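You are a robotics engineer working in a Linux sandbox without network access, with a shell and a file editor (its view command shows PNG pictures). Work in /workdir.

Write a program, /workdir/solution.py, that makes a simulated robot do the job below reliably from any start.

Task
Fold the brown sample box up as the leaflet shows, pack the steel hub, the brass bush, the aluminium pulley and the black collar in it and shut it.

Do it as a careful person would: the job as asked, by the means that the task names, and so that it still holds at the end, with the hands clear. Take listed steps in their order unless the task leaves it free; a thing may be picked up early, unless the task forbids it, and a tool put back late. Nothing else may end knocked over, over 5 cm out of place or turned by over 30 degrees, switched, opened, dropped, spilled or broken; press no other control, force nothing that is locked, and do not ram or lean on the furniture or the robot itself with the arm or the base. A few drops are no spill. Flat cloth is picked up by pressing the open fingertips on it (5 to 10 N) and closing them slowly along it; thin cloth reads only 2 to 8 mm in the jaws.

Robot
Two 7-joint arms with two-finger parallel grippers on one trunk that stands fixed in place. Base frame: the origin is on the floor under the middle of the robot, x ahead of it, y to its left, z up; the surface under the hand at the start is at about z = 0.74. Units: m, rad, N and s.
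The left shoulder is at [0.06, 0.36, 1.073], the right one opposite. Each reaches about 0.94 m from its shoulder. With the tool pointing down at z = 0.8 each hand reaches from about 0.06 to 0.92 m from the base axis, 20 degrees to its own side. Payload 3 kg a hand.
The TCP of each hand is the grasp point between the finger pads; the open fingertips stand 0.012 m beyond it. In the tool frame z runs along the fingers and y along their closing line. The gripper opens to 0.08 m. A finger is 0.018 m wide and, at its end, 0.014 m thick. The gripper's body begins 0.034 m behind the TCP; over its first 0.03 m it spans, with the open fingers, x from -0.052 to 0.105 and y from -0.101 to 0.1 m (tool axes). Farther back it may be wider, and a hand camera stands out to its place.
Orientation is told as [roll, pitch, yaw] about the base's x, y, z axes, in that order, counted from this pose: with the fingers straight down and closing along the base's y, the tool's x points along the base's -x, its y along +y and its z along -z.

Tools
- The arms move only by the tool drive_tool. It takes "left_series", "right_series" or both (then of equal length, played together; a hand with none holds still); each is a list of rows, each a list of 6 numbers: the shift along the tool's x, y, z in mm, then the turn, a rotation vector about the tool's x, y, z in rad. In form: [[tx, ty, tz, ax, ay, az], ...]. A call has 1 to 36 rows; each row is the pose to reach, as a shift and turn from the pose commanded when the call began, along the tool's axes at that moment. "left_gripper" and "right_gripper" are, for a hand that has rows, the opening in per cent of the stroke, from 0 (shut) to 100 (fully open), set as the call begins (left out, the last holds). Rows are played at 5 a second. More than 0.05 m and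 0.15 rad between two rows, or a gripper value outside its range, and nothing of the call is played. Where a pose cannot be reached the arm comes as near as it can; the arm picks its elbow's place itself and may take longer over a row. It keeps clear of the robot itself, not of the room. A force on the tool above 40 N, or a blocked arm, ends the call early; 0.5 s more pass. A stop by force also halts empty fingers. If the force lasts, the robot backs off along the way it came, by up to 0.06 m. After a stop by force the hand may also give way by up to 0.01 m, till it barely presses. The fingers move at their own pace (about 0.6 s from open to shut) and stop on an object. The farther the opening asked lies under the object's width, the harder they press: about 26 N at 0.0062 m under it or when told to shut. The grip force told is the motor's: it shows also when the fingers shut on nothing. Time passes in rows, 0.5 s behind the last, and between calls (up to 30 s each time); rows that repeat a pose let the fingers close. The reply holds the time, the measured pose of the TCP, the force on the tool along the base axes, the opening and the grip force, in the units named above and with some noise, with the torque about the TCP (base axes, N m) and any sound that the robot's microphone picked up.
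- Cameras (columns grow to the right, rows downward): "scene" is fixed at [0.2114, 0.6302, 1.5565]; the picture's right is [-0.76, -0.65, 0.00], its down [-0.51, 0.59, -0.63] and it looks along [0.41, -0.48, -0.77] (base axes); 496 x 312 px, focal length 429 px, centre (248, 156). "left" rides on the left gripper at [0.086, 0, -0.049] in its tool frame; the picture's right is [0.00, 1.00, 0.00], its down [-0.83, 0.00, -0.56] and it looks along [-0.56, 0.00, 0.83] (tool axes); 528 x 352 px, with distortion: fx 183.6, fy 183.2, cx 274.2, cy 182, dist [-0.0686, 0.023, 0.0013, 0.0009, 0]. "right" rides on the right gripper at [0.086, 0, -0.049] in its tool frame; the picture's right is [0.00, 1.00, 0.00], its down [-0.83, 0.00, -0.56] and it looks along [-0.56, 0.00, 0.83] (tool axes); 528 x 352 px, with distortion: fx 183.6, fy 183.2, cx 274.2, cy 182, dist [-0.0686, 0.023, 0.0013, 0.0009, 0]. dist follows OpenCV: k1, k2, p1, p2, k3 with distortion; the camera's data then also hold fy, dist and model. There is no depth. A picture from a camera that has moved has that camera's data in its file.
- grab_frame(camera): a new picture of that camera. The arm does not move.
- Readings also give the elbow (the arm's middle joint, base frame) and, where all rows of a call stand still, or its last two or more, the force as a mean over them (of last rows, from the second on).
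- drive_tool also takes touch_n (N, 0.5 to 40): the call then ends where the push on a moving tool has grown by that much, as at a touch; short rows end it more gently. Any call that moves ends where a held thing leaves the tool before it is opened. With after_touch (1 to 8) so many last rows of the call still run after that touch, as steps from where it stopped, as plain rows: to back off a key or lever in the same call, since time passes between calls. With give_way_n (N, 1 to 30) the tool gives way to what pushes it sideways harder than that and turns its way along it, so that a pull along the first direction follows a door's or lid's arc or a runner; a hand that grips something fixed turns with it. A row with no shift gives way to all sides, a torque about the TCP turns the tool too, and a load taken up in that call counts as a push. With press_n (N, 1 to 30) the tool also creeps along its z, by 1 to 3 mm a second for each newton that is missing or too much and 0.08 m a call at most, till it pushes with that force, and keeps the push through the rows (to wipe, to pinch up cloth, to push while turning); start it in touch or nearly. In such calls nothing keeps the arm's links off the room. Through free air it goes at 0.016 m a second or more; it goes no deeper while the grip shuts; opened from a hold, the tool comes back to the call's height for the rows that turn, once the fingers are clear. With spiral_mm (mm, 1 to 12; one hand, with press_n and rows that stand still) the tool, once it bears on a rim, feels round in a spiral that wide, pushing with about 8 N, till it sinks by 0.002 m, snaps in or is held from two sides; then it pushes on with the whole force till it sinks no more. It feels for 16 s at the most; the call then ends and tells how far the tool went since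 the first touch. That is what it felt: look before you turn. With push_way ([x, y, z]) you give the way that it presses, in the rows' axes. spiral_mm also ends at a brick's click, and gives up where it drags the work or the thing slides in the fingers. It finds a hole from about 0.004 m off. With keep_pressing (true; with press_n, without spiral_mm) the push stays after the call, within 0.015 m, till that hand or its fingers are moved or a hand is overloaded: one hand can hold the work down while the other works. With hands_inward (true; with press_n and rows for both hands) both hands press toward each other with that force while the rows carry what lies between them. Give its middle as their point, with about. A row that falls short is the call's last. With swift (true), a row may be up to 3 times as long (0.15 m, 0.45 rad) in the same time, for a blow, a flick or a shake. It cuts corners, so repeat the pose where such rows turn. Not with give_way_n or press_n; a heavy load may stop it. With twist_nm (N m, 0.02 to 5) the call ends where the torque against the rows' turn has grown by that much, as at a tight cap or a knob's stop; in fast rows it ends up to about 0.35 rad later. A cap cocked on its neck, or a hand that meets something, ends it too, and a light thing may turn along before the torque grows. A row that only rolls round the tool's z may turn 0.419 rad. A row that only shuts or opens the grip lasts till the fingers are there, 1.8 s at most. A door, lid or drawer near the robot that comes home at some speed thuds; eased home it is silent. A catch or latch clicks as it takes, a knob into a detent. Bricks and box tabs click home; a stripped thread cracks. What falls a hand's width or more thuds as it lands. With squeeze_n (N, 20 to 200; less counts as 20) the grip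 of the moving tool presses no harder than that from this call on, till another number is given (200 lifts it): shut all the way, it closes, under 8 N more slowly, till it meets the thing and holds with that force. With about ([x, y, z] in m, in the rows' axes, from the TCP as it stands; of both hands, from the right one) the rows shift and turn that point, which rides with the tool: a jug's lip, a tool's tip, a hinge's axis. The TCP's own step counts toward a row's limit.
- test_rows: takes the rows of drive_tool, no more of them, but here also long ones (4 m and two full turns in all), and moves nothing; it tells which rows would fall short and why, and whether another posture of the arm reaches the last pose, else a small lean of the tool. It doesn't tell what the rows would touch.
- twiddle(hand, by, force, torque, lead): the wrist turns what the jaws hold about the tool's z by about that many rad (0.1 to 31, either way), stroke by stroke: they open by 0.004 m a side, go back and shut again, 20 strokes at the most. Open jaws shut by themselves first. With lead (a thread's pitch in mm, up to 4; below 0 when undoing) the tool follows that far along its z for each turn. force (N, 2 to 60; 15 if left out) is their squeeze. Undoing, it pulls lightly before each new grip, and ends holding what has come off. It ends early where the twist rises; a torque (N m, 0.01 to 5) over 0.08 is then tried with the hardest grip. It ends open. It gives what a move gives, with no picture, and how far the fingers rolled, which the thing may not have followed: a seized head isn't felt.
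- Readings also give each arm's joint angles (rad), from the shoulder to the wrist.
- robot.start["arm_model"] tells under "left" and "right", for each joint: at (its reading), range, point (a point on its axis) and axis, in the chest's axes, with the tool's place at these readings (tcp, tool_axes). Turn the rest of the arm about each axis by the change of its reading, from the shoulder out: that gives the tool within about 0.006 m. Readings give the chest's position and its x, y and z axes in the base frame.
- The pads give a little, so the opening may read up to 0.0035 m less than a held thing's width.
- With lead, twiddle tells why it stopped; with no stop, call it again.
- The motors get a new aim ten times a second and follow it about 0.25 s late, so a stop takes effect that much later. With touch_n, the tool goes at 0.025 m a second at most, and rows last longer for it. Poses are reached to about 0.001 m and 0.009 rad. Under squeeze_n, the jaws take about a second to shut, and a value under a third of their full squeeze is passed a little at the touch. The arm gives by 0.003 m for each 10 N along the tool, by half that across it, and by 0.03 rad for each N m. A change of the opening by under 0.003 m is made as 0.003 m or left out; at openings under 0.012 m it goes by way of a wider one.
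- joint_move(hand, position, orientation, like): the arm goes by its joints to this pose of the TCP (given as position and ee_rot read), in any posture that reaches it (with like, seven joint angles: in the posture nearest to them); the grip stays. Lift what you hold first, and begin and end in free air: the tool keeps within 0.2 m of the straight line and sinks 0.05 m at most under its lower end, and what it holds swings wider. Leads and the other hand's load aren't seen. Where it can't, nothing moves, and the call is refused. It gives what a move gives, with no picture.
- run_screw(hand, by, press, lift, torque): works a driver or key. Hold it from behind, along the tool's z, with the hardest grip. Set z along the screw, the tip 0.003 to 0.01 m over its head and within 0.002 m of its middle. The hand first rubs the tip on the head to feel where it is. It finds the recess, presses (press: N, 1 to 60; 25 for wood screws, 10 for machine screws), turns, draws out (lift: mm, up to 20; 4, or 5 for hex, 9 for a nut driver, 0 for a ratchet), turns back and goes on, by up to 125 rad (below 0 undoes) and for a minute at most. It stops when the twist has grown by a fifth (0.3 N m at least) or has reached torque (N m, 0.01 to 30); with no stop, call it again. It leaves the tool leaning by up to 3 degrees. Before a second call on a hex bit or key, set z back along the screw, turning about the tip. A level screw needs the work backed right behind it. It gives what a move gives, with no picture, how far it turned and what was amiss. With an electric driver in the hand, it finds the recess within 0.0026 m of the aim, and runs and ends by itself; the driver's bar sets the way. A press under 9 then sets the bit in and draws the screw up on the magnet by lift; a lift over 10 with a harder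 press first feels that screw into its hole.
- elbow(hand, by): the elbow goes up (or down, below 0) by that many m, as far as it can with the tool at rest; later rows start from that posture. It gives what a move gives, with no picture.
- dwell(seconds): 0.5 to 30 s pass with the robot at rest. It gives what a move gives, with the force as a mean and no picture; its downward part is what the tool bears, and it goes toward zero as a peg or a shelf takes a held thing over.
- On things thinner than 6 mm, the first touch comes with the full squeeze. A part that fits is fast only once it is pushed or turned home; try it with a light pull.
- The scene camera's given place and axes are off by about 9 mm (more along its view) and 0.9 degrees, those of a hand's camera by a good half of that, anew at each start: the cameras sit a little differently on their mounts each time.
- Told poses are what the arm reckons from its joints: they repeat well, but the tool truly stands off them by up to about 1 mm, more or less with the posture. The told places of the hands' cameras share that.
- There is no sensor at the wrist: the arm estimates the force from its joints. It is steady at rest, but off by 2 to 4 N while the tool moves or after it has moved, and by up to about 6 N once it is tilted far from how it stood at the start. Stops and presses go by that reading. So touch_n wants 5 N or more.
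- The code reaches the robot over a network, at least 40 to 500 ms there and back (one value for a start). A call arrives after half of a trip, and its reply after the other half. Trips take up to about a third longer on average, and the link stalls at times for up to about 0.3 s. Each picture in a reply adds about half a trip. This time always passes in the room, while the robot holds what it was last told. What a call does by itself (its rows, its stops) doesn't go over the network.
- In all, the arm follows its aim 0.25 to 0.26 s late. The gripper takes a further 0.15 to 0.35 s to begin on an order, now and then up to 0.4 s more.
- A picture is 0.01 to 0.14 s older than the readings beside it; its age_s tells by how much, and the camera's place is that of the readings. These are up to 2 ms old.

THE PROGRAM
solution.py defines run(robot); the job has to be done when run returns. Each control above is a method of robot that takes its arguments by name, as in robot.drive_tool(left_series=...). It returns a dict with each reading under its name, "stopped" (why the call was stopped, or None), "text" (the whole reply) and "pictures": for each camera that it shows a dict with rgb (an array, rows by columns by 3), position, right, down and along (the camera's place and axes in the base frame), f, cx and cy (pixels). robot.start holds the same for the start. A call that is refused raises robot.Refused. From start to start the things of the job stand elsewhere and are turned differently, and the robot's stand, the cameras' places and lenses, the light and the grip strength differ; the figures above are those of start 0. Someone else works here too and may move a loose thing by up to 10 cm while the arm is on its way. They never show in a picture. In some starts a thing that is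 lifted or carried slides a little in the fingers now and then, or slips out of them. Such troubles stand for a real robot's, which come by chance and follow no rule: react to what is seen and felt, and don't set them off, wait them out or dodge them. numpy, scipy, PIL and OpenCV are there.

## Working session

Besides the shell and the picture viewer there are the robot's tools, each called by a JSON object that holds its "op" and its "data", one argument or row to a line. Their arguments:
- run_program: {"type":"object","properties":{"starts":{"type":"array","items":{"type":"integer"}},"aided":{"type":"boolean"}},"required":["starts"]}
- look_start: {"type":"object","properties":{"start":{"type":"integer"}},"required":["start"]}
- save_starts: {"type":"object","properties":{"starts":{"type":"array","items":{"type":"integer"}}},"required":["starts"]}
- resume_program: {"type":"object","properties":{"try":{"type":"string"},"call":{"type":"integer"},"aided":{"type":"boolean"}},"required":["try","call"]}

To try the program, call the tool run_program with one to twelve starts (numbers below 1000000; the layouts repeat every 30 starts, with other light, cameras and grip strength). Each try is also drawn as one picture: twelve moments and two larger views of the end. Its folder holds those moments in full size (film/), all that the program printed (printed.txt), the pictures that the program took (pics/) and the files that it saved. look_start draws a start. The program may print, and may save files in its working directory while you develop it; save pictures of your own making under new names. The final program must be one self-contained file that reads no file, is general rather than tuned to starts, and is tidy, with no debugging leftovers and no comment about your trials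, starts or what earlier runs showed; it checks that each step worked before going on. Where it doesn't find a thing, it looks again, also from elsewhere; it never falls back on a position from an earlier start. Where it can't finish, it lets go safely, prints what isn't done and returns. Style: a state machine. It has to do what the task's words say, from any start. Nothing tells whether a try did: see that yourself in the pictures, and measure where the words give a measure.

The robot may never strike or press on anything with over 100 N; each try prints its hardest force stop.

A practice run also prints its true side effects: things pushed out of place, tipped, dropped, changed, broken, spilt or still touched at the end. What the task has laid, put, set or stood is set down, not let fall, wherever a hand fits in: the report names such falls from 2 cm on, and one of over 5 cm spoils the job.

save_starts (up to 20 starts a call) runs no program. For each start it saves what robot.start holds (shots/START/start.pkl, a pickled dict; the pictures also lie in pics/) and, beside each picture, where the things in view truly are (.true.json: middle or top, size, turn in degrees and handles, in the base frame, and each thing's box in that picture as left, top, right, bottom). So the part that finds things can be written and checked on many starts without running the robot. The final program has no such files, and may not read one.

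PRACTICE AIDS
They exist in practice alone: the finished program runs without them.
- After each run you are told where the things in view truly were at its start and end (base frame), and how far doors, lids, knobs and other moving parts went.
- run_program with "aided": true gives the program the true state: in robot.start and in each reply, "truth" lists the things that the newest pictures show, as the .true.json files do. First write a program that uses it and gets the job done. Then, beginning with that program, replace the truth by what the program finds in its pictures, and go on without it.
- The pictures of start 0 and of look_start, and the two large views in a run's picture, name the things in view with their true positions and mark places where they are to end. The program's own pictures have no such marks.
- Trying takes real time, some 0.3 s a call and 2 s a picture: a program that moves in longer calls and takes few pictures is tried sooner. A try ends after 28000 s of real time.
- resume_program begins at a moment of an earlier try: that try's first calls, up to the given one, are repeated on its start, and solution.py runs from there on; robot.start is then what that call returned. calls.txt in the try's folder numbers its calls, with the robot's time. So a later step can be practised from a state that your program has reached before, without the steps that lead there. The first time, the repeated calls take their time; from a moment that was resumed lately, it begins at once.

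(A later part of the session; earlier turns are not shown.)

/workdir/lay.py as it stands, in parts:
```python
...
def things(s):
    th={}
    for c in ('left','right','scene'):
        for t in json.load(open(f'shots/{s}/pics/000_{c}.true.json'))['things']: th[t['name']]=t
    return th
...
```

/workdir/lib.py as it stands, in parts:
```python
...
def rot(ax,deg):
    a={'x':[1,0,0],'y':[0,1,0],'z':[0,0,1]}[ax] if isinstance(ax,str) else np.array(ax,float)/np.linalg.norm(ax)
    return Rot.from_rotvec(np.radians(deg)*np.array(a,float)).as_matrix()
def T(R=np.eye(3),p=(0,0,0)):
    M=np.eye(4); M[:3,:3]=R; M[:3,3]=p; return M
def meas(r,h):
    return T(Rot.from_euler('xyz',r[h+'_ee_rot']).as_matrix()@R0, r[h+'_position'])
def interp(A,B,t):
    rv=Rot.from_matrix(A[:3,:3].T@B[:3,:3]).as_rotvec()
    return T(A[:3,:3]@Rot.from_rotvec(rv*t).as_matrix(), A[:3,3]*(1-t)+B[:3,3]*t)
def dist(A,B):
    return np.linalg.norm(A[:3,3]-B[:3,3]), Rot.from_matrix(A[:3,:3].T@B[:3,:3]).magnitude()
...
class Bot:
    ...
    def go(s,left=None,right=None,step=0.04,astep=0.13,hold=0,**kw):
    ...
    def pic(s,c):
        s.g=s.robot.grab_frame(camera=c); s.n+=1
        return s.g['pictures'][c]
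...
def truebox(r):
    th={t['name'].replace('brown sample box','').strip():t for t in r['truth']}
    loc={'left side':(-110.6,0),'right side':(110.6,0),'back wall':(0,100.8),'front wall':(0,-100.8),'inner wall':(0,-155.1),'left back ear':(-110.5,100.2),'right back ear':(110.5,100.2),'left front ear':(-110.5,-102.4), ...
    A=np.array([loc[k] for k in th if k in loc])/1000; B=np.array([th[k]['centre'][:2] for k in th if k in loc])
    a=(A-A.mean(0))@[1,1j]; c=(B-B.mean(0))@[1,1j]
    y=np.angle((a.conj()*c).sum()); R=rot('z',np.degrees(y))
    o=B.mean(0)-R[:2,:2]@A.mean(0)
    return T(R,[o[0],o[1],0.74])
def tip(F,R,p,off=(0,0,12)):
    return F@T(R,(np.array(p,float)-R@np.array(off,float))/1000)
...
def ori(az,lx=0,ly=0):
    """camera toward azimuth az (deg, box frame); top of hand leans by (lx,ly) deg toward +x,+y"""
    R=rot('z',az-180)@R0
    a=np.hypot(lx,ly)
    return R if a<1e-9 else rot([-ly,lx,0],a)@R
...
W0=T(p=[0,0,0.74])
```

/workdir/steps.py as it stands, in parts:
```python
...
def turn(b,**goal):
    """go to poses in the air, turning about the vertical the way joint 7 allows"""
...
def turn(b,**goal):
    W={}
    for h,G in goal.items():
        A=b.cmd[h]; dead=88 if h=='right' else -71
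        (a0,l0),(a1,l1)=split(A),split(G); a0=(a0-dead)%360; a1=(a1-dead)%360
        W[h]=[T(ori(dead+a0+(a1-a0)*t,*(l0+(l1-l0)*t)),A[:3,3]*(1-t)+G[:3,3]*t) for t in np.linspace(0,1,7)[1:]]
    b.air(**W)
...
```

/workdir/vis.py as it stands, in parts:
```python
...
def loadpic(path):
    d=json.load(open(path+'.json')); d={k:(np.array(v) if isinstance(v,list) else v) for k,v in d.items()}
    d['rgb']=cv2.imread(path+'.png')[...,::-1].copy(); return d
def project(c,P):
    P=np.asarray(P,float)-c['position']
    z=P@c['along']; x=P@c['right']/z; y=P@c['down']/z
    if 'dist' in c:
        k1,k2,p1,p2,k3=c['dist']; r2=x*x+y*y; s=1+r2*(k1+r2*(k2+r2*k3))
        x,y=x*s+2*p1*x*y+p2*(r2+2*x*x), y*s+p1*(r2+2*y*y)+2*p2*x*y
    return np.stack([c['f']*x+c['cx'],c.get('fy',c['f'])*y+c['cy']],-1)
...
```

```bash
cd /workdir && sed -n 380,480p steps.py; echo ------; cat runs/065_start13/solution.py; echo -----; cat solution.py; cat vis.py kin.py last.sh at.sh lay.py
```

```text
    b.r=b.robot.dwell(seconds=wait)
    if top>60: b.go(**{w:[inner(t) for t in np.linspace(140,80,6)]},step=0.01)
    b.go(**{w:[RC(E,hinge+45,30),RC(E,hinge+50,100)]},step=0.01)
    b.go(**{h:[Hd(5),Hd(100)]},step=0.02); lg(b,'rest'); print(ang(b.r,k))
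def wings2(b,ss=(-1,1)):
    for s in ss:
        F=b.F=truebox2(b.r); w,h=('left','right') if s<0 else ('right','left'); k='Lw' if s<0 else 'Rw'
        def Hd(z): return tip(F,ori(s*90,0,s*12),[-s*30,212,z],(9,0,12))
        rampfold(b,w,h,F@T(rot('z',0 if s>0 else 180))@T(p=[0,s*.2095,0]),82.2,Hd,k)
def flap2(b,top=170):
    F=b.F=truebox2(b.r)
    def Hd(z): return tip(F,ori(-90),[0,175,z])
    rampfold(b,'left','right',F@T(rot('z',90)),267.7,Hd,'Fl',top,10)
def lift(b,w,E,hinge,L,k,grip=100,N=11,up=5,top=48,lean=-0.5,g=5,cyc=2):
    span=grip*0.8+20; m=1
    def W(e1,z1,e2,z2):
        if m<0: e1,z1,e2,z2=e2,z2,e1,z1
        R=rot('z',np.degrees((e2-e1)/span))@rot('x',np.degrees((z1-z2)/span))@ori(0,-lean)
        return tip(E,R,[(e1+e2)/2,0,(z1+z2)/2],(-9,0,12))
    def n(): return E[:3,0]@b.r[w+'_contact_force']
    def st(): return f"N{n():.0f} {ang(b.r,k)} | "
    e0=hinge+L; e=e0+4; z0=-0.5
    b.air(**{w:W(e,20,e+g,20),w+'_gripper':grip})
    b.go(**{w:[W(e,8,e+g,8),W(e,4,e+g,4.5)]},step=0.005)
    b.go(**{w:W(e,z0,e+g,z0+1)},step=0.0006)
    e-=8; b.go(**{w:W(e,z0,e+g,z0+1)},step=0.0006)
    for i in range(4):
        if n()>N-1: break
        e-=min(3,(N-n())/1.2); b.go(**{w:W(e,z0,e+g,z0+1)},step=0.0006)
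    o=st()
    for c in range(cyc):
        b.go(**{w:[W(e,z0+up,e+g,z0),W(e,z0+up,e,z0),W(e+g,z0+up,e,z0)]},step=0.0007); m=-m; o+=st()
    t0=11
    def arc(t):
        x=e+L*(cs(t)-cs(t0/2))+1.5*sn(t); z=L*(sn(t)-sn(t0)); return W(x,z0+z,x+g,z0+z+up)
    for a,c in ((t0,30),(30,top)):
        b.go(**{w:[arc(t) for t in np.linspace(a,c,9)]},step=0.0015); o+=st()
    print(k,o)
    b.go(**{w:[W(e0+8,25,e0+8,25),W(e0+30,70,e0+30,70)]},step=0.01)
def wings1(b):
    for s in (-1,1):
        F=b.F=truebox2(b.r); w,h=('left','right') if s<0 else ('right','left'); k='Lw' if s<0 else 'Rw'
        def Hd(z): return tip(F,ori(s*90,0,s*15),[-s*42,212,z],(9,0,12))
        EE=lambda: truebox2(b.r)@T(rot('z',0 if s>0 else 180))@T(p=[0,s*.207,0])
        turn(b,**{h:Hd(100),w:tip(EE(),ori(0),[160,0,100])})
        press(b,h,Hd)
        lift(b,w,EE(),82.2,38.8,k,grip=40)
        b.go(**{h:[Hd(5),Hd(70)]}); lg(b,'rest')
def wings(b,top=160,wait=10):
    F=b.F=truebox2(b.r)
    def P(e,z,lean):
        return dict(left=tip(F,ori(180,lean),[-e,207,z],(-9,0,12)),right=tip(F,ori(0,-lean),[e,207,z],(-9,0,12)))
    def PP(l):
        ps=[P(*a) for a in l]; return {h:[p[h] for p in ps] for h in ('left','right')}
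    turn(b,**P(140,80,0)); b.air(**P(128,30,0),left_gripper=40,right_gripper=40)
    def arc(t,sq): return (82.2+38.8*cs(t)+1.5*sn(t)-sq, max(3,38.8*sn(t)-10),0)
    def over(t,r=28): return (82.2+r*cs(t)+1.5*sn(t)-2,1.5+r*sn(t)-1.5*cs(t)-max(0,t-90)/30,-min(20,max(0,(t-90)/2)))
    b.go(**PP([(128,3,0),arc(18,-3)]),step=0.005)
    b.go(**PP([arc(18,3)]+[arc(t,4) for t in np.linspace(21,60,5)]),step=0.001); print(angs(b))
    b.go(**PP([over(t) for t in range(90,131,10)]),step=0.002); lg(b,'over')
    for t in range(140,top+1,10):
        b.go(**PP([over(t)]),step=0.002); print(t,ang(b.r,'Lw'),ang(b.r,'Rw'),force(b,'left').round(),force(b,'right').round())
    b.r=b.robot.dwell(seconds=wait)
    b.go(**PP([over(t) for t in range(top,89,-10)]+[(110,32,0),(120,80,0)]),step=0.005); print('rest',angs(b))
def flap(b,top=170,wait=10):
    F=b.F=truebox2(b.r); E=F@T(rot('z',90)); w='left'
    def Hd(z): return tip(F,ori(-90),[0,170,z])
    turn(b,right=Hd(100),left=tip(E,ori(0),[340,0,100]))
    press(b,'right',Hd)
    lift(b,w,E,267.7,38.8,'Fl',grip=70)
    def over(t,r=28): return RC(E,267.7+r*cs(t)+1.5*sn(t)-2,1.5+r*sn(t)-1.5*cs(t)-max(0,t-90)/30,min(20,max(0,(t-90)/2)))
    def arc(t,sq): return RC(E,267.7+38.8*cs(t)+1.5*sn(t)-sq, max(3,38.8*sn(t)-10),0)
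    b.air(left=RC(E,315,20,0)); b.go(left=[RC(E,315,3,0),arc(18,-3)],step=0.005)
    b.go(left=[arc(18,3)]+[arc(t,4) for t in np.linspace(21,60,5)],step=0.001); print(angs(b))
    b.go(left=[over(t) for t in range(90,131,10)],step=0.002); lg(b,'over')
    for t in range(140,top+1,10):
        b.go(left=[over(t)],step=0.002); print(t,ang(b.r,'Fl'),force(b,'left').round())
    b.r=b.robot.dwell(seconds=wait)
    b.go(left=[over(t) for t in range(top,89,-10)]+[RC(E,300,32,0),RC(E,310,90,0)],step=0.005)
    b.go(right=[Hd(5),Hd(90)]); lg(b,'rest')
def lidpt(B,L,s,off=1.5):
    d=lambda a: np.array([cs(a),sn(a)])
    return np.array([76.6,1.5])+48.1*d(B)+s*d(B+L)+off*d(B+L-90)
def raise_lid(b,top=25,wait=10):
    F=b.F=truebox2(b.r); E=F@T(rot('z',90))
    P=lambda F,z: tip(F,ori(0),[0,-73.3,z])
    tilt=lambda a: F@T(p=[0,-.078,0])@T(rot('x',a))@T(p=[0,.078,0])
    turn(b,right=P(F,70),left=RC(E,295,80)); b.air(left=RC(E,290,30),left_gripper=0)
    b.go(right=P(F,22),right_gripper=50,step=0.01)
    b.go(right=P(F,22),right_gripper=0,squeeze_n=50,hold=4)
    b.go(right=P(tilt(10),23),astep=0.02); lg(b,'tilt')
    b.go(left=[RC(E,285,12),RC(E,254,12)],step=0.005); lg(b,'under')
    b.go(right=P(F,22),left=RC(E,254,14),astep=0.02); lg(b,'down')
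    def at(B,L,s=126): return RC(E,*lidpt(B,L,s))
    for path in ([(3,2),(10,8),(20,12),(35,13)],[(50,13),(65,13)],[(80,13),(90,13)],[(90,top)]):
        b.go(left=[at(*p) for p in path],step=0.008); print(path[-1],angs(b),force(b,'left').round(),force(b,'right').round())
    b.r=b.robot.dwell(seconds=wait)
    b.go(left=[at(90,13),at(75,5),at(60,0),at(45,0),at(30,0)],step=0.015); b.go(left=RC(E,290,220))
    b.go(right=P(F,22),right_gripper=50,hold=2); b.go(right=P(F,120)); look(b); lg(b,'raised')
def pack(b):
    F=b.F
------
import sys; sys.path.insert(0,'/workdir')
from steps import *
def run(robot):
    b=Bot(robot); look(b)
    for s in (-1,1):
        F=b.F=truebox2(b.r); w,h=('left','right') if s<0 else ('right','left'); k='Lw' if s<0 else 'Rw'
        def Hd(z): return tip(F,ori(s*90,0,s*15),[-s*40,212,z],(9,0,12))
        EE=lambda: truebox2(b.r)@T(rot('z',0 if s>0 else 180))@T(p=[0,s*.207,0]); E=EE()
        turn(b,**{h:Hd(100),w:tip(E,ori(0),[150,0,100])})
        b.air(**{w:tip(E,ori(0),[135,0,20]),w+'_gripper':40})
        press(b,h,Hd); lg(b,'held'); zt=0.1 if s<0 else 1.2
        trials=[(1,5,12,2,-2,5,1.5),(-1,5,12,2,-2,5,1.5),(1,5,12,2,-4,5,1.5),(-1,5,12,2,-6,5,1.5),(1,5,9,2,-4,5,1.5),(1,5,12,2,-4,5,1.5)]
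        for it,(m,g,N,lean1,lean2,up,low) in enumerate(trials):
            span=52; z0=zt-0.7; lean=lean1
            def W(e1,z1,e2,z2):
                if m<0: e1,z1,e2,z2=e2,z2,e1,z1
                R=rot('z',np.degrees((e2-e1)/span))@rot('x',np.degrees((z1-z2)/span))@ori(0,-lean)
                return tip(E,R,[(e1+e2)/2,0,(z1+z2)/2+max(0,-lean)*0.31],(-9,0,12))
            def fing(y): return (np.linalg.inv(E)@meas(b.r,w)@[-.009,y*m*span/2000,.012,1])[:3]*1000
            def n(): return E[:3,0]@b.r[w+'_contact_force']
            def st():
                p,q=fing(-1),fing(1)
                return f"{p[2]-zt:.1f}/{q[2]-zt:.1f} N{n():.0f} {ang(b.r,k)}|"
            b.go(**{w:[W(126,8,126+g,8),W(126,zt+3,126+g,zt+4)]},step=0.005); b.go(**{w:W(126,z0,126+g,z0+1.5)},step=0.0005)
            e=120; b.go(**{w:W(e,z0,e+g,z0+1.5)},step=0.0005); 
            for i in range(5):
                if n()>N-1: break
                e-=min(2,(N-n())/1.5); b.go(**{w:W(e,z0,e+g,z0+1.5)},step=0.0005)
            o=f'm{m} N{N} l{lean2}: e{e:.1f} {ang(b.r,k)}|'
            hi,lo=zt+up,zt+low
            b.go(**{w:W(e,hi,e+g,lo)},step=0.0005); o+=st()
            b.go(**{w:[W(e,hi,e,lo),W(e+g,hi,e,lo)]},step=0.0005); o+=st(); lean=lean2
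            b.go(**{w:W(e+g,lo,e,hi)},step=0.0005,astep=0.015); o+=st()
            b.go(**{w:[W(e,lo,e,hi),W(e,lo,e+g,hi)]},step=0.0005); o+=st()
            if it==len(trials)-1:
                e-=0.7
                b.go(**{w:W(e,hi,e+g,lo)},step=0.0005); o+=st()
                b.go(**{w:[W(e,hi,e,lo),W(e+g,hi,e,lo)]},step=0.0005); o+=st()
                L=38.8
                def arc(t):
                    x=e+L*(cs(t)-cs(12)); z=L*(sn(t)-sn(15)); return W(x+g,hi+z,x,lo+z)
                for a,c in ((15,30),(30,50)):
                    b.go(**{w:[arc(t) for t in np.linspace(a,c,9)]},step=0.0015); o+=st()
            print(o)
            b.go(**{w:W(133,10,133,10)},step=0.003)
        b.go(**{w:W(150,70,150,70)}); b.go(**{h:[Hd(5),Hd(70)]}); lg(b,'end')
    wings(b,160); look(b); flap(b,170); look(b); print(angs(b))
-----
import sys; sys.path.insert(0,'/workdir')
from steps import *
def run(robot):
    b=Bot(robot); rec=[]
    def shot(h):
        p=b.pic(h); rec.append(dict(h=h,pic=p,tool=meas(b.r,h),truth=b.g['truth']))
    turn(b,left=tip(W0,ori(180),[410,260,450]),right=tip(W0,ori(180),[410,-200,450]))
    shot('left'); shot('right')
    tr0=rec[0]['truth']; F=truebox(dict(truth=tr0)); c=(F@[0,.06,0,1])[:2]*1000
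    for az,z in ((180,200),(90,170),(0,200),(250,170)):
        p=c+np.array([cs(az),sn(az)])*30; p[0]=min(p[0],600)
        turn(b,left=tip(W0,ori(az),[*p,z])); b.r=robot.dwell(seconds=0.5); shot('left')
    pickle.dump(rec,open('rec.pkl','wb'))
    def state():
        b.r=robot.dwell(seconds=0.5); return truebox(b.r)
    yaw=lambda F: np.degrees(np.arctan2(F[1,0],F[0,0]))
    F=state()
    if abs(yaw(F))<90: return
    for dy,depth,step,y in ((0,2,0.01,-100),(-30,2,0.01,-100),(-30,6,0.01,-100),(-30,6,0.003,-100),(-30,4,0.03,-100),(-30,4,0.01,-155)):
        P=lambda F,z: tip(F,ori(90),[0,y,z])
        turn(b,left=P(F,60)); b.pic('left'); F=state()
        G=T(rot('z',yaw(F)+dy),[0.46,0.33,0.74])@T(p=[0,-.06,0])
        b.go(left=[P(F,20),P(F,7)],left_gripper=100,step=0.01); b.go(left=P(F,3-depth),step=0.0006); f=b.r['left_contact_force']; tq=b.r['left_ft_torque']
        C=T(p=[0,.06,0]); Ci=np.linalg.inv(C)
        b.go(left=[P(interp(F@C,G@C,t)@Ci,3-depth) for t in np.linspace(0,1,9)[1:]],step=step); f2=b.r['left_contact_force']
        b.go(left=[P(G,7),P(G,60)],step=0.01); H=state(); e=np.linalg.inv(G@T(p=[0,y/1000,0]))@H@T(p=[0,y/1000,0])
        print(dy,depth,step,y,np.round(f),np.round(tq,2),np.round(f2),'err',np.round(e[:2,3]*1000,1),round(yaw(e),1)); F=H
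import numpy as np, cv2, json, pickle
def loadpic(path):
    d=json.load(open(path+'.json')); d={k:(np.array(v) if isinstance(v,list) else v) for k,v in d.items()}
    d['rgb']=cv2.imread(path+'.png')[...,::-1].copy(); return d
def project(c,P):
    P=np.asarray(P,float)-c['position']
    z=P@c['along']; x=P@c['right']/z; y=P@c['down']/z
    if 'dist' in c:
        k1,k2,p1,p2,k3=c['dist']; r2=x*x+y*y; s=1+r2*(k1+r2*(k2+r2*k3))
        x,y=x*s+2*p1*x*y+p2*(r2+2*x*x), y*s+p1*(r2+2*y*y)+2*p2*x*y
    return np.stack([c['f']*x+c['cx'],c.get('fy',c['f'])*y+c['cy']],-1)
def rectify(c,o,yaw,xr,yr,res,z):
    xs=np.arange(xr[0],xr[1],res); ys=np.arange(yr[1],yr[0],-res)
    X,Y=np.meshgrid(xs,ys); a=np.radians(yaw)
    P=np.stack([o[0]+X*np.cos(a)-Y*np.sin(a),o[1]+X*np.sin(a)+Y*np.cos(a),0*X+z],-1)
    uv=project(c,P).astype(np.float32)
    return cv2.remap(c['rgb'],uv[...,0]-0.5,uv[...,1]-0.5,cv2.INTER_CUBIC)
import numpy as np,pickle
from scipy.spatial.transform import Rotation as Rot
AM=pickle.load(open('/workdir/shots/13/start.pkl','rb'))['arm_model']
def fk(h,q,am=AM):
    m=am[h]; R=np.eye(3); t=np.zeros(3); pts=[]; axs=[]
    for p,a,q0,qi in zip(m['point'],m['axis'],m['at'],q):
        p=np.array(p); a=np.array(a)/np.linalg.norm(a)
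        pts.append(R@p+t); axs.append(R@a)
        Ri=Rot.from_rotvec(a*(qi-q0)).as_matrix()
        t=R@(p-Ri@p)+t; R=R@Ri
    return np.array(pts)+[0,0,1.073],np.array(axs),R@m['tcp']+t+[0,0,1.073],R@np.array(m['tool_axes']).T
def segd(a,b,c,d):
    s=np.linspace(0,1,41)[:,None]; P=a+(b-a)*s; Q=c+(d-c)*s
    D=np.linalg.norm(P[:,None]-Q[None],axis=-1); i=np.unravel_index(D.argmin(),D.shape); return D.min(),i[0]/40,i[1]/40
def segs(h,q):
    p,a,t,R=fk(h,q)
    return {'fore':(p[3],p[4]),'wr':(p[4],p[6]),'fl':(p[6]-R[:,2]*0.05,t-R[:,2]*0.1)}
#!/bin/bash
d=$(ls -dt /workdir/runs/*/ | head -1); echo $d; head -${1:-100} $d/printed.txt | cut -c1-220
#!/bin/bash
d=$(ls -dt /workdir/runs/*/ | head -1); [ -n "$2" ] && d=$(ls -d /workdir/runs/$2*/)
awk -v t=$1 '($2-t)^2<0.5' $d/calls.txt; tail -1 $d/calls.txt
import json,glob,numpy as np,cv2
from vis import *
def things(s):
    th={}
    for c in ('left','right','scene'):
        for t in json.load(open(f'shots/{s}/pics/000_{c}.true.json'))['things']: th[t['name']]=t
    return th
if __name__=='__main__':
    names=set()
    tiles=[]
    for s in range(30):
        th=things(s); names|=set(th)
        im=np.zeros((300,225,3),np.uint8)
        xs=np.arange(0.15,1.05,0.004); ys=np.arange(0.75,-0.45,-0.004)
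        X,Y=np.meshgrid(xs,ys); P=np.stack([X,Y,0*X+0.74],-1)
        best=np.full(X.shape,9.)
        for c in ('right','left'):
            p=loadpic(f'shots/{s}/pics/000_{c}'); uv=project(p,P).astype(np.float32)
            d=P-p['position']; z=d@p['along']; r=np.hypot(d@p['right'],d@p['down'])/z
            ok=(z>0.05)&(r<1.75)&(uv[...,0]>0)&(uv[...,0]<527)&(uv[...,1]>0)&(uv[...,1]<351)
            sc=np.abs(d[...,1]); ok&=sc<best
            im[ok]=cv2.remap(p['rgb'],uv[...,0],uv[...,1],cv2.INTER_LINEAR)[ok]; best[ok]=sc[ok]
        im=im[...,::-1].copy()
        for x in (0.3,0.5,0.7): cv2.line(im,(int((x-.15)/.004),0),(int((x-.15)/.004),299),(0,255,255),1)
        cv2.line(im,(0,187),(224,187),(0,255,255),1)
        cv2.putText(im,str(s),(2,14),0,0.5,(255,255,255),2); tiles.append(im)
    print(names)
    for k in range(2):
        cv2.imwrite(f'v/lay{k}.png',np.vstack([np.hstack(tiles[k*15+r*5:k*15+r*5+5]) for r in range(3)]))
```

```bash
cd /workdir && cat > v/showrec.py <<'E'
import pickle,sys,numpy as np,cv2
r=pickle.load(open(sys.argv[1],'rb'))
ims=[x['pic']['rgb'][...,::-1] for x in r]
while len(ims)%3: ims.append(ims[0]*0)
cv2.imwrite('v/rec.png',np.vstack([np.hstack(ims[i:i+3]) for i in range(0,len(ims),3)]))
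print(r[0]['pic'].keys()); 
for t in r[0]['truth'][:6]: print(t)
E
python3 v/showrec.py runs/078_start23/rec.pkl; ls runs | tail -5; ls shots/0 shots/0/pics
```

```text
dict_keys(['position', 'right', 'down', 'along', 'f', 'cx', 'cy', 'fy', 'dist', 'model', 'age_s', 'rgb'])
{'name': 'brown sample box', 'centre': [0.538, 0.367, 0.741], 'size': [0.173, 0.153, 0.003], 'yaw': 136.0, 'tilt': 0, 'foot_top_z': [0.74, 0.743]}
{'name': 'steel hub', 'centre': [0.425, -0.051, 0.75], 'size': [0.048, 0.048, 0.02], 'yaw': -98.0, 'tilt': 0, 'foot_top_z': [0.74, 0.76]}
{'name': 'brown sample box inside', 'top': [0.537, 0.366, 0.743], 'size': [0.146, 0.116], 'yaw': 136.0}
{'name': 'brass bush', 'centre': [0.492, -0.075, 0.75], 'size': [0.032, 0.032, 0.021], 'yaw': -26.0, 'tilt': 0, 'foot_top_z': [0.74, 0.761]}
{'name': 'aluminium pulley', 'centre': [0.563, -0.062, 0.75], 'size': [0.048, 0.048, 0.02], 'yaw': 84.0, 'tilt': 0, 'foot_top_z': [0.74, 0.76]}
{'name': 'black collar', 'centre': [0.729, -0.018, 0.748], 'size': [0.04, 0.04, 0.017], 'yaw': -111.0, 'tilt': 0, 'foot_top_z': [0.74, 0.757]}
076_start13
077_start13
078_start10
078_start2
078_start23
shots/0:
pics
start.pkl

shots/0/pics:
000_left.json
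000_left.png
000_left.true.json
000_right.json
000_right.png
000_right.true.json
000_scene.json
000_scene.png
000_scene.true.json
```

View /workdir/v/rec.png

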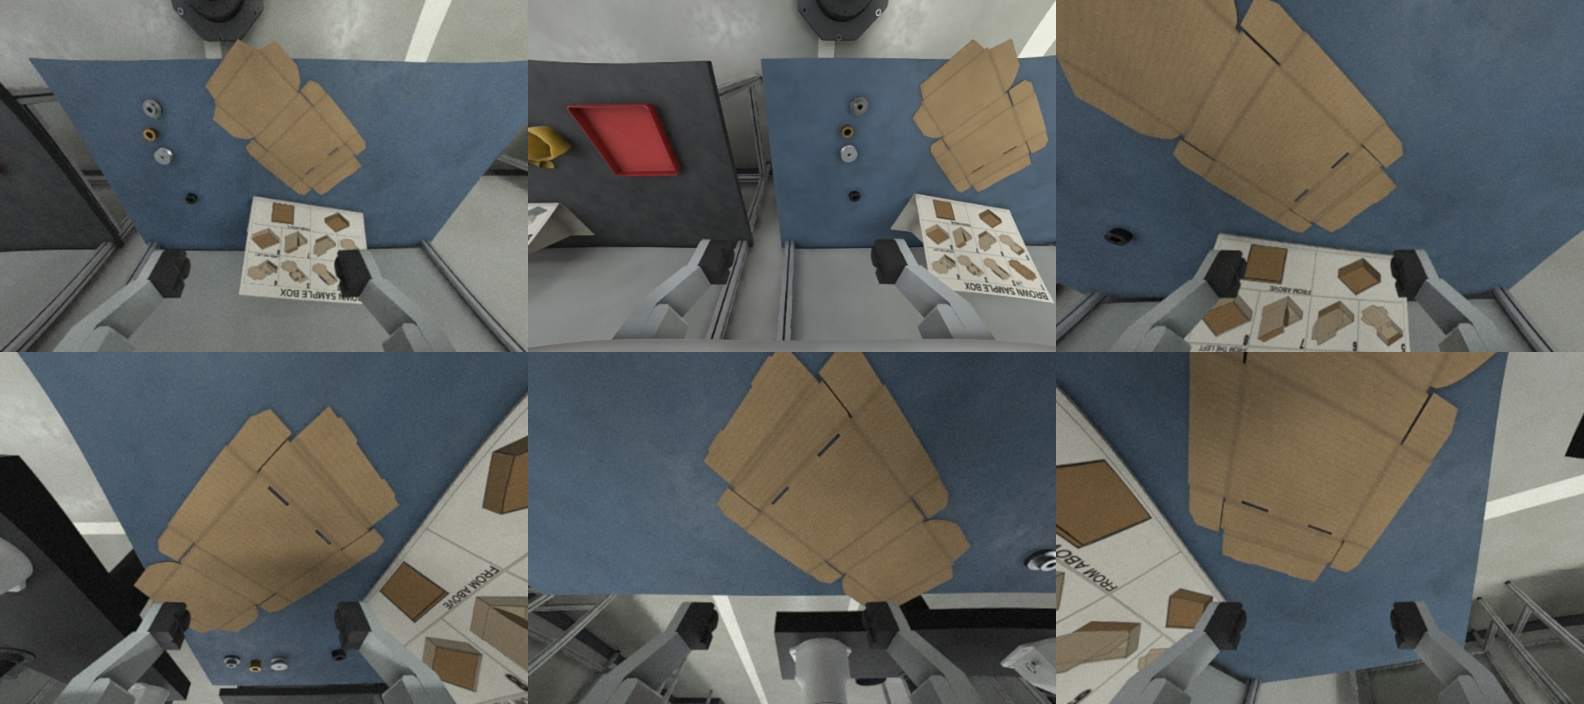

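```bash
cd /workdir && cat > solution.py <<'E'
import sys; sys.path.insert(0,'/workdir')
from steps import *
def run(robot):
    b=Bot(robot); b.quiet=True
    turn(b,left=tip(W0,ori(180),[410,260,450]),right=tip(W0,ori(180),[410,-300,450])); b.pic('left')
    def state():
        b.r=robot.dwell(seconds=0.5); return truebox(b.r)
    yaw=lambda F: np.degrees(np.arctan2(F[1,0],F[0,0]))
    F=state()
    for dy,depth,step,xy,az in ((0,10,0.003,(0,-100),90),(-30,10,0.003,(0,-100),90),(-30,10,0.0015,(0,-100),90),(-30,10,0.006,(0,-100),90),(-30,10,0.003,(104,147),180),(-30,6,0.006,(104,147),180),(-30,10,0.003,(0,287),90),(-30,10,0.003,(110,0),180)):
        P=lambda F,z: tip(F,ori(az),[*xy,z])
        turn(b,left=P(F,60)); b.pic('left'); F=state()
        G=T(rot('z',yaw(F)+dy),[0.46,0.33,0.74])@T(p=[0,-.06,0])
        b.go(left=[P(F,20),P(F,7)],left_gripper=100,step=0.01); b.go(left=P(F,2),step=0.0006); b.go(left=P(F,3-depth),step=0.002); f=b.r['left_contact_force']; tq=b.r['left_ft_torque']
        C=T(p=[0,.06,0]); Ci=np.linalg.inv(C)
        b.go(left=[P(interp(F@C,G@C,t)@Ci,3-depth) for t in np.linspace(0,1,5)[1:]],step=step); f2=b.r['left_contact_force']; d=dist(b.cmd['left'],meas(b.r,'left'))
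        b.go(left=[P(G,7),P(G,60)],step=0.01); H=state(); K=T(p=[xy[0]/1000,xy[1]/1000,0]); e=np.linalg.inv(G@K)@H@K
        print(dy,depth,step,xy,np.round(f),np.round(f2),np.round(d,3),'err',np.round(e[:2,3]*1000,1),round(yaw(e),1)); F=H
E
```

```text
(no output)
```

{"op": "run_program", "data": {
  "starts": [23],
  "aided": true
}}

```text
start 23: the program ran to its end; ended at 159 s after 77 calls; force stops 3, the hardest at 46 N; side effects: none; picture: runs/079_start23/film.png
truly, at the start (base frame, m): brown sample box middle [0.538, 0.367, 0.741], turned 136.0 degrees; steel hub middle [0.425, -0.051, 0.75], turned -98.0 degrees; brown sample box inside top [0.537, 0.366, 0.743], turned 136.0 degrees; brass bush middle [0.492, -0.075, 0.75], turned -26.0 degrees; aluminium pulley middle [0.563, -0.062, 0.75], turned 84.0 degrees; black collar middle [0.729, -0.018, 0.748], turned -111.0 degrees; brown sample box right side middle [0.458, 0.444, 0.741], turned to 0.0 degrees (shut 90.0, open 0.0); brown sample box right front ear middle [0.529, 0.518, 0.741], turned to -0.0 degrees (shut 90.0, open 0.0); brown sample box front wall middle [0.608, 0.44, 0.741], turned to -0.0 degrees (shut 90.0, open 0.0); brown sample box left lid wing middle [0.473, 0.154, 0.741], turned to 0.0 degrees (shut 90.0, open 0.0); brown sample box wall top middle [0.627, 0.46, 0.741], turned to -0.0 degrees (shut 90.0, open 0.0); brown sample box right back ear middle [0.389, 0.371, 0.741], turned to 0.0 degrees (shut 90.0, open 0.0); brown sample box inner wall middle [0.645, 0.479, 0.741], turned to 0.0 degrees (shut 90.0, open 0.0); brown sample box back wall middle [0.468, 0.294, 0.741], turned to -0.0 degrees (shut 90.0, open 0.0); brown sample box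 left side middle [0.618, 0.291, 0.741], turned to 0.0 degrees (shut 90.0, open 0.0); brown sample box lid flap middle [0.34, 0.16, 0.741], turned to 0.0 degrees (shut 90.0, open 0.0)
truly, at the end (base frame, m): brown sample box middle [0.451, 0.272, 0.742], turned -11.0 degrees; steel hub middle [0.425, -0.051, 0.75], turned -98.0 degrees; brown sample box inside top [0.452, 0.274, 0.743], turned -11.0 degrees; brass bush middle [0.492, -0.075, 0.75], turned -26.0 degrees; aluminium pulley middle [0.563, -0.062, 0.75], turned 84.0 degrees; black collar middle [0.729, -0.018, 0.748], turned -111.0 degrees; brown sample box right side middle [0.56, 0.252, 0.742], turned to 0.0 degrees (shut 90.0, open 0.0); brown sample box right front ear middle [0.541, 0.151, 0.742], turned to 0.1 degrees (shut 90.0, open 0.0); brown sample box front wall middle [0.433, 0.173, 0.742], turned to 0.0 degrees (shut 90.0, open 0.0); brown sample box wall top middle [0.427, 0.146, 0.742], turned to 0.2 degrees (shut 90.0, open 0.0); brown sample box right back ear middle [0.578, 0.35, 0.742], turned to 0.3 degrees (shut 90.0, open 0.0); brown sample box inner wall middle [0.422, 0.12, 0.742], turned to -0.0 degrees (shut 90.0, open 0.0); brown sample box back wall middle [0.47, 0.371, 0.742], turned to -0.0 degrees (shut 90.0, open 0.0); brown sample box left side middle [0.343, 0.293, 0.742], turned to 0.0 degrees (shut 90.0, open 0.0); brown sample box left front ear middle [0.324, 0.192, 0.742], turned to 0.1 degrees (shut 90.0, open 0.0); brown sample box right lid wing middle [0.587, 0.449, 0.742], turned to 0.0 degrees (shut 90.0, open 0.0)
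truly, parts that move: brown sample box right side turns from 90 (shut) to 0 (open) degrees: 0 at the start, 0 to 0 on the way, 0 at the end; brown sample box right front ear turns from 90 (shut) to 0 (open) degrees: -0 at the start, -0 to 0.1 on the way, 0.1 at the end; brown sample box front wall turns from 90 (shut) to 0 (open) degrees: -0 at the start, -0 to -0 on the way, 0 at the end; brown sample box left lid wing turns from 90 (shut) to 0 (open) degrees: 0 at the start, 0 to 0 on the way, 0 at the end; brown sample box wall top turns from 90 (shut) to 0 (open) degrees: -0 at the start, -0 to 0.2 on the way, 0.2 at the end; brown sample box right back ear turns from 90 (shut) to 0 (open) degrees: 0 at the start, 0 to 0.3 on the way, 0.3 at the end; brown sample box inner wall turns from 90 (shut) to 0 (open) degrees: 0 at the start, 0 to 0 on the way, -0 at the end; brown sample box back wall turns from 90 (shut) to 0 (open) degrees: -0 at the start, -0.1 to 0.1 on the way, -0 at the end
0 10 0.003 (0, -100) [-8. -2. 25.] [ 7. -4. 21.] [0.011 0.011] err [-2.4 -1.5] 0.3
STOPPED stopped in row 25 (left hand): the force on the tool passed its limit at 40 N (the readings are from after the stop); the commanded pose is now the measured one
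-30 10 0.003 (0, -100) [-9. -2. 24.] [-2. -0. -0.] [0. 0.] err [22.9 -1.1] 9.8
-30 10 0.0015 (0, -100) [-9. -2. 23.] [ 1.  6. 22.] [0.011 0.017] err [ 5.  -1.5] 2.3
-30 10 0.006 (0, -100) [-9. -0. 25.] [ 2.  5. 19.] [0.011 0.015] err [12.2  1.4] 7.3
STOPPED stopped in row 7 (left hand): the force on the tool passed its limit at 46 N (the readings are from after the stop); the commanded pose is now the measured one
-30 10 0.003 (104, 147) [-5. -2. 32.] [ 1. -2.  3.] [0. 0.] err [-49.8  31.7] 23.9
-30 6 0.006 (104, 147) [-5. -2. 21.] [-6.  0. 18.] [0.006 0.003] err [-1. 14.] 2.5
-30 10 0.003 (0, 287) [-6. -4. 32.] [-11.  -3.  28.] [0.01  0.008] err [0.1 0.8] 0.4
STOPPED stopped in row 14 (left hand): the force on the tool passed its limit at 40 N (the readings are from after the stop); the commanded pose is now the measured one
-30 10 0.003 (110, 0) [-10.   1.  27.] [-1. -2.  1.] [0. 0.] err [14.2 36. ] 16.6
```

```bash
cd /workdir
cat runs/051_start13/solution.py; cut -c1-200 runs/051_start13/printed.txt | tail -14; echo; cut -c1-230 runs/077_start13/printed.txt | tail -22; cut -c1-200 runs/065_start13/printed.txt | sed -n '2,8p'
python3 -c "
from lay import *
print({things(s)['brown sample box']['foot_top_z'][0] for s in range(30)})
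print([t for t in things(0).values() if 'leaf' in t['name'] or 'wing' in t['name'] or 'flap' in t['name']])"
```

```text
import sys; sys.path.insert(0,'/workdir')
from steps import *
def run(robot):
    b=Bot(robot); look(b); F=b.F
    M=b.cmd['right']
    for z in (10,15,17,19,21,23):
        b.go(right=T(p=[0,0,-z/1000])@M,step=0.0007); lg(b,f"{b.r['right_width']} {b.r['right_finger_force']}")
    print(b.r['text'])
    b.go(right=b.cmd['right'],right_gripper=0,hold=3); lg(b,f"shut {b.r['right_width']} {b.r['right_finger_force']}")
    b.go(right=T(p=[0,0,-0.008])@M,right_gripper=100,hold=3); b.go(right=T(p=[0,0,0.08])@M,left=T(p=[0,0,0.08])@b.cmd['left']); lg(b,'rest')
right_position: [0.4917, -0.0124, 0.7594]
right_ee_rot: [-0.002, 0.068, 2.702]
right_contact_force: [-4.6, -0.7, 28.1]
right_ft_torque: [-0.06, 0.27, -0.11]
right_width: 0.0106
right_finger_force: 4.5
right_joint angles: [-0.002, 0.738, 0.63, 2.107, -0.962, 0.572, -1.349]
right_elbow: [0.322, -0.312, 1.2621]
right joints allow a turn about the tool's z of: [4.712, -2.443]
chest position: [-0.001, -0.0002, 1.073]
chest axes: [[1.0, 0.0, 0.0009], [0.0, 1.0, 0.0001], [-0.0009, -0.0001, 1.0]]
[438.6] shut 0.0094 27.0 L(0.9,159.1,2.8)F[0,0,16] R(-2.0,-73.3,7.3)F[-5,-3,30] | box[0.525,0.052,0.742] y-25.0 t0 F=89.9 In=98.4 Top=82.2 Rf=89.6 Rb=82.9 Lb=84.0 Ls=88.9 Rs=88.9
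SHORT 10 left 0.0086 0.003 1 [-0.054, 0.454, 0.333, 2.189, -0.283, 0.539, -1.524]
[441.4] rest L(-0.8,159.3,74.4)F[0,-1,0] R(-1.9,-74.2,98.6)F[-1,3,0] | box[0.525,0.053,0.742] y-25.0 t0 Top=81.7 In=97.4 F=89.5 Rf=89.6 Lb=84.0 Rb=82.9 Ls=88.9 Rs=88.9

[1030.3] hold L(3.2,327.0,193.9)F[2,-1,-1] R(0.3,-64.6,55.0)F[-2,2,23] | box[0.419,-0.121,0.741] y-35.0 t0 Top=77.1 In=101.8 F=90.5 Ls=88.8 Rs=88.8 Fl=58.5 Lb=85.1 Rb=85.1 B=43.0
[1048.0] up L(-0.1,47.1,125.1)F[1,0,2] R(0.3,-64.6,55.0)F[-2,2,23] | box[0.419,-0.121,0.741] y-35.0 t0 Top=77.1 Lid=31.5 In=101.8 F=90.5 Fl=58.5 Lw=98.8 Rw=96.1 B=90.5 Ls=88.8 Rs=88.8
[1054.2] away L(0.1,47.2,125.1)F[2,-1,2] R(-0.2,-138.7,107.7)F[-1,3,1] | box[0.419,-0.121,0.741] y-35.0 t0 Lid=31.3 Fl=58.5 Lw=98.8 Rw=96.1 Top=77.1 B=90.5 F=89.6 In=101.8 Rb=90.0 Lb=90.0
[1062.8] astride L(0.0,55.7,57.3)F[2,-1,3] R(-0.2,-138.8,107.7)F[-2,3,1] | box[0.417,-0.123,0.741] y-35.0 t0 B=90.5 Lid=57.7 Rb=90.0 Lb=90.0 Fl=58.5 Top=77.1 Lw=98.7 Rw=96.1 F=89.6 In=101.8
[1067.0] touch L(0.1,55.6,56.9)F[3,0,1] R(0.1,-80.7,106.8)F[-1,1,3] | box[0.417,-0.123,0.741] y-35.0 t0 Fl=66.3 B=90.4 Lid=58.4 Top=77.1 Rb=89.9 Lb=89.9 In=101.8 F=89.6 Lw=98.7 Rw=96.1
[1071.2] 61 80 L(0.4,55.1,56.5)F[2,0,0] R(0.3,-75.2,95.3)F[-3,2,3] | box[0.418,-0.123,0.741] y-35.0 t0 Fl=79.8 B=86.7 Lid=64.9 Top=77.1 Rb=89.3 Lb=89.3 In=101.8 F=89.6 Rw=96.1 Lw=98.7
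[1074.7] 63 95 L(0.1,54.8,56.7)F[2,0,-1] R(0.1,-70.6,87.6)F[-3,-2,3] | box[0.417,-0.123,0.741] y-35.0 t0 Fl=93.5 B=85.8 Top=77.1 Lid=66.8 In=101.8 Rb=89.2 F=89.6 Lb=89.2 Rw=96.1 Lw=98.7
[1078.7] 67 102 L(-0.1,53.1,54.9)F[1,3,0] R(-0.9,-69.9,76.5)F[-2,-2,2] | box[0.417,-0.123,0.741] y-35.0 t0 Fl=101.2 Top=77.1 B=86.1 Lid=70.9 In=101.8 F=89.6 Rb=89.3 Lb=89.3 Rw=96.1 Lw=98.7
[1082.8] 72 103 L(0.1,52.5,52.3)F[3,1,-1] R(0.2,-72.1,65.0)F[-2,-1,1] | box[0.417,-0.123,0.741] y-35.0 t0 Fl=99.2 Top=77.1 B=85.6 In=101.8 Lid=76.7 F=89.6 Rb=89.2 Lb=89.2 Rw=95.9 Lw=98.5
[1087.4] 77 103 L(0.1,50.9,51.4)F[4,2,1] R(-0.4,-73.2,53.1)F[-3,-2,10] | box[0.417,-0.123,0.741] y-35.0 t0 Top=77.1 Fl=100.4 In=101.8 F=90.5 B=86.3 Lid=79.8 Rb=89.3 Lb=89.3 Rw=95.8 Lw=98.5
[1091.5] off L(-0.1,50.6,50.7)F[2,0,2] R(0.2,-103.2,59.9)F[-1,4,0] | box[0.417,-0.124,0.741] y-35.0 t0 Top=77.1 Fl=91.9 B=86.1 Lid=80.4 F=89.5 In=101.8 Rb=89.3 Lb=89.3 Rw=95.8 Lw=98.5
[1094.1] 84 L(-0.3,49.9,47.0)F[3,0,3] R(0.1,-103.1,59.7)F[-1,4,0] | box[0.417,-0.124,0.741] y-35.0 t0 Top=77.1 B=86.9 Fl=90.9 Lid=86.8 F=89.5 In=101.8 Rb=89.3 Lb=89.3 Rw=95.5 Lw=98.1
[1101.1] down L(-0.2,56.3,41.4)F[10,10,-4] R(2.9,-55.2,58.4)F[-14,-13,16] | box[0.417,-0.123,0.741] y-35.0 t0 Top=77.1 B=87.5 In=101.8 Fl=85.3 F=89.6 Lid=94.4 Rb=89.5 Lb=89.5 Rw=95.3 Lw=97.8
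[1111.9] press L(0.1,60.1,88.6)F[1,-2,-3] R(0.4,-53.5,47.8)F[0,1,6] | box[0.418,-0.122,0.741] y-34.0 t0 Top=77.1 In=101.9 Fl=84.6 F=89.6 Lid=95.1 B=87.6 Rb=89.5 Lb=89.5 Lw=97.8 Rw=95.3
[1126.3] up L(0.1,60.1,88.6)F[1,-1,-3] R(0.3,-53.9,61.4)F[-1,2,0] | box[0.418,-0.122,0.741] y-34.0 t0 Top=77.1 In=101.9 Fl=84.7 F=89.6 Lid=95.1 B=87.6 Rb=89.4 Lb=89.4 Lw=97.8 Rw=95.3
[1129.6] free L(1.7,121.2,149.3)F[0,-2,-1] R(-0.6,-107.3,147.7)F[0,2,1] | box[0.418,-0.122,0.741] y-34.0 t0 Top=77.1 F=89.6 In=101.9 Fl=84.7 B=87.6 Rb=89.4 Lb=89.4 Lid=95.1 Lw=97.8 Rw=95.3
Lb89.4 Rb89.4 F89.6 Top77.1 In101.9 B87.6 Lid95.1 Lw97.8 Rw95.3 Fl84.7
[470.9] held L(-135.2,207.2,20.5)F[2,0,0] R(40.4,222.0,6.0)F[-6,-1,23] | box[0.419,-0.121,0.742] y-35.0 t0 Rb=82.9 Lb=83.9 Ls=88.9 Rs=88.9 In=99.4
m1 N12 l-2: e115.7 0.0|3.4/0.1 N5 5.7|3.6/0.2 N8 5.1|0.5/3.8 N4 10.5|0.3/3.8 N5 10.2|
m-1 N12 l-2: e114.1 0.7|3.5/0.1 N7 6.1|3.6/0.1 N9 5.2|0.9/4.4 N6 10.0|0.6/4.3 N6 5.6|
m1 N12 l-4: e112.3 0.4|3.6/0.2 N8 5.7|3.8/0.1 N10 5.4|1.3/4.7 N8 10.8|1.3/4.5 N8 8.3|
m-1 N12 l-6: e112.0 0.0|3.3/-0.0 N10 5.3|3.5/0.1 N10 5.3|2.0/5.1 N6 11.4|1.7/5.3 N6 11.7|
m1 N9 l-4: e112.6 0.3|3.9/0.3 N7 5.9|4.2/0.5 N7 5.3|1.2/4.5 N6 10.6|1.3/4.7 N7 8.2|
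m1 N12 l-4: e112.0 0.4|3.4/0.2 N9 5.2|3.6/0.1 N11 5.0|1.2/4.3 N9 10.6|1.3/4.7 N6 8.5|4.3/1.1 N7 12.3|5.0/1.2 N7 12.3|15.0/11.0 N10 27.1|27.1/23.4 N12 50.7|
{0.74}
[]
```

```bash
cd /workdir && cat > v/col.py <<'E'
import sys; sys.path.insert(0,'/workdir')
from lay import *
np.set_printoptions(precision=2,suppress=True,linewidth=200)
rows=[]
for s in range(30):
    th=things(s)
    for c in ('left','right'):
        p=loadpic(f'shots/{s}/pics/000_{c}'); im=cv2.GaussianBlur(p['rgb'].astype(np.float32),(0,0),1)
        t=(im[...,0]-im[...,2])/(im[...,0]+im[...,2]+8)
        blue=t<-0.18; card=t>0.2
        f=im[262:280,160:175].reshape(-1,3).mean(0); g=im[305:320,130:140].reshape(-1,3).mean(0)
        noise=(p['rgb'].astype(np.float32)-im)[blue].std()
        rows.append([s,np.median(t[blue]),t[blue].std(),np.median(t[card]),t[card].std(),*np.median(im[blue],0),*np.median(im[card],0),(g[0]-g[2])/(g[0]+g[2]),noise])
rows=np.array(rows); print(rows[:,1:].min(0)); print(np.median(rows[:,1:],0)); print(rows[:,1:].max(0))
E
python3 v/col.py
```

```text
[  nan   nan  0.21  0.01   nan   nan   nan 91.33 66.57 53.15 -0.05   nan]
[   nan    nan   0.24   0.03    nan    nan    nan 137.38 106.48  78.79   0.01    nan]
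[   nan    nan   0.41   0.12    nan    nan    nan 175.58 149.62 112.36   0.11    nan]
numpy/_core/_methods.py:222: RuntimeWarning: Degrees of freedom <= 0 for slice
  ret = _var(a, axis=axis, dtype=dtype, out=out, ddof=ddof,
numpy/_core/_methods.py:180: RuntimeWarning: invalid value encountered in divide
  arrmean = um.true_divide(arrmean, div, out=arrmean,
numpy/_core/_methods.py:214: RuntimeWarning: invalid value encountered in divide
  ret = ret.dtype.type(ret / rcount)
numpy/_core/fromnumeric.py:3860: RuntimeWarning: Mean of empty slice.
  return _methods._mean(a, axis=axis, dtype=dtype,
numpy/_core/_methods.py:144: RuntimeWarning: invalid value encountered in divide
  ret = ret.dtype.type(ret / rcount)
numpy/_core/_methods.py:136: RuntimeWarning: invalid value encountered in divide
  ret = um.true_divide(
```

```bash
cd /workdir && cat > v/col.py <<'E'
import sys; sys.path.insert(0,'/workdir')
from lay import *
np.set_printoptions(precision=2,suppress=True,linewidth=200)
tiles=[]
for s in range(30):
    th=things(s); o=f'{s:2d}'
    F=np.array(th['brown sample box']['centre'])
    for c in ('left','right'):
        p=loadpic(f'shots/{s}/pics/000_{c}'); im=cv2.GaussianBlur(p['rgb'].astype(np.float32),(0,0),1.5)
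        def col(P):
            u,v=project(p,P).astype(int)
            return im[min(max(v,0),351),min(max(u,0),527)]
        h=np.array(th['steel hub']['centre']); 
        tb=np.median([col([h[0]+0.045*np.cos(a),h[1]+0.045*np.sin(a),.74]) for a in np.arange(0,6.2,.4)],0); cd=col(F); g=im[305:320,130:140].reshape(-1,3).mean(0)
        t=lambda k:(k[0]-k[2])/(k[0]+k[2])
        o+=f" | {tb.round().astype(int)} {t(tb):.2f} {cd.round().astype(int)} {t(cd):.2f} g{t(g):.2f}"
        if c=='left': tiles.append(cv2.resize(p['rgb'][...,::-1],(264,176),interpolation=cv2.INTER_AREA))
    print(o)
cv2.imwrite('v/all.png',np.vstack([np.hstack(tiles[i*6:i*6+6]) for i in range(5)]))
E
python3 v/col.py
```

```text
 0 | [52 61 69] -0.14 [127 101  72] 0.28 g0.03 | [60 68 75] -0.11 [139 109  76] 0.30 g0.06
 1 | [ 90 104 120] -0.14 [103  84  62] 0.25 g-0.01 | [ 83 102 122] -0.19 [108  92  67] 0.23 g-0.03
 2 | [ 82  93 104] -0.12 [137 114  83] 0.24 g-0.01 | [77 86 97] -0.12 [148 119  85] 0.27 g0.04
 3 | [ 79  93 110] -0.16 [121 102  76] 0.23 g-0.04 | [ 64  83 104] -0.24 [118 104  79] 0.20 g-0.05
 4 | [52 60 71] -0.16 [134 108  80] 0.25 g0.01 | [54 67 85] -0.23 [147 124  97] 0.20 g-0.04
 5 | [58 69 81] -0.17 [162 134 100] 0.24 g-0.01 | [61 76 90] -0.20 [165 144 110] 0.20 g-0.03
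 6 | [67 76 85] -0.11 [126 102  73] 0.26 g0.02 | [58 72 85] -0.19 [133 110  79] 0.25 g0.02
 7 | [103 119 138] -0.14 [184 156 117] 0.22 g-0.02 | [ 79  91 106] -0.15 [152 126  93] 0.24 g-0.01
 8 | [66 72 78] -0.08 [123  98  69] 0.28 g0.04 | [67 78 85] -0.12 [134 108  74] 0.29 g0.05
 9 | [64 78 94] -0.19 [163 139 104] 0.22 g-0.00 | [ 79  99 122] -0.21 [199 174 138] 0.18 g-0.03
10 | [61 70 82] -0.15 [158 130  95] 0.25 g0.01 | [54 66 78] -0.18 [162 138 101] 0.23 g0.01
11 | [104 110 127] -0.10 [146 119  89] 0.24 g0.01 | [ 75  92 113] -0.21 [140 118  92] 0.21 g-0.04
12 | [65 72 81] -0.11 [112  89  63] 0.28 g0.04 | [71 82 95] -0.14 [123  99  72] 0.26 g0.01
13 | [68 78 91] -0.15 [148 124  93] 0.23 g-0.02 | [59 71 83] -0.17 [156 131  96] 0.24 g0.00
14 | [77 93 99] -0.13 [148 124  90] 0.24 g-0.01 | [ 85 100 106] -0.11 [156 133  97] 0.23 g-0.00
15 | [65 73 83] -0.12 [142 115  83] 0.26 g0.01 | [64 79 93] -0.19 [147 125  91] 0.23 g-0.01
16 | [67 80 96] -0.18 [156 129  96] 0.24 g-0.00 | [ 70  85 104] -0.20 [162 136 105] 0.21 g-0.02
17 | [65 75 86] -0.14 [152 124  90] 0.25 g0.01 | [59 70 81] -0.15 [116  95  71] 0.24 g0.01
18 | [ 87  98 113] -0.13 [176 143 104] 0.26 g0.03 | [ 87 100 117] -0.15 [188 154 113] 0.25 g0.02
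19 | [62 68 71] -0.07 [142 107  69] 0.34 g0.11 | [64 73 81] -0.12 [140 114  79] 0.28 g0.03
20 | [38 46 54] -0.18 [92 74 52] 0.27 g0.01 | [55 69 81] -0.19 [133 113  83] 0.23 g-0.00
21 | [ 79  90 101] -0.12 [121  98  69] 0.27 g0.03 | [62 77 90] -0.18 [120 100  72] 0.25 g0.01
22 | [74 82 93] -0.12 [135 110  79] 0.26 g0.01 | [ 78  95 110] -0.17 [166 141 103] 0.24 g-0.00
23 | [60 73 86] -0.18 [119 100  73] 0.24 g-0.01 | [56 70 84] -0.20 [133 113  82] 0.24 g-0.01
24 | [58 67 81] -0.17 [134 112  84] 0.23 g-0.02 | [ 72  87 104] -0.18 [183 152 116] 0.22 g-0.02
25 | [61 75 88] -0.18 [160 137 101] 0.23 g-0.02 | [ 75  90 105] -0.17 [175 149 111] 0.22 g0.01
26 | [76 84 95] -0.11 [141 114  83] 0.26 g0.02 | [ 81  95 116] -0.17 [160 136 105] 0.21 g-0.03
27 | [73 86 93] -0.12 [156 127  87] 0.29 g0.03 | [ 78  92 104] -0.14 [147 123  88] 0.25 g0.02
28 | [50 56 64] -0.12 [120  95  67] 0.29 g0.03 | [52 60 68] -0.13 [128 103  72] 0.28 g0.04
29 | [57 70 83] -0.18 [109  93  69] 0.23 g-0.03 | [ 77  91 105] -0.16 [155 126  89] 0.27 g0.02
```

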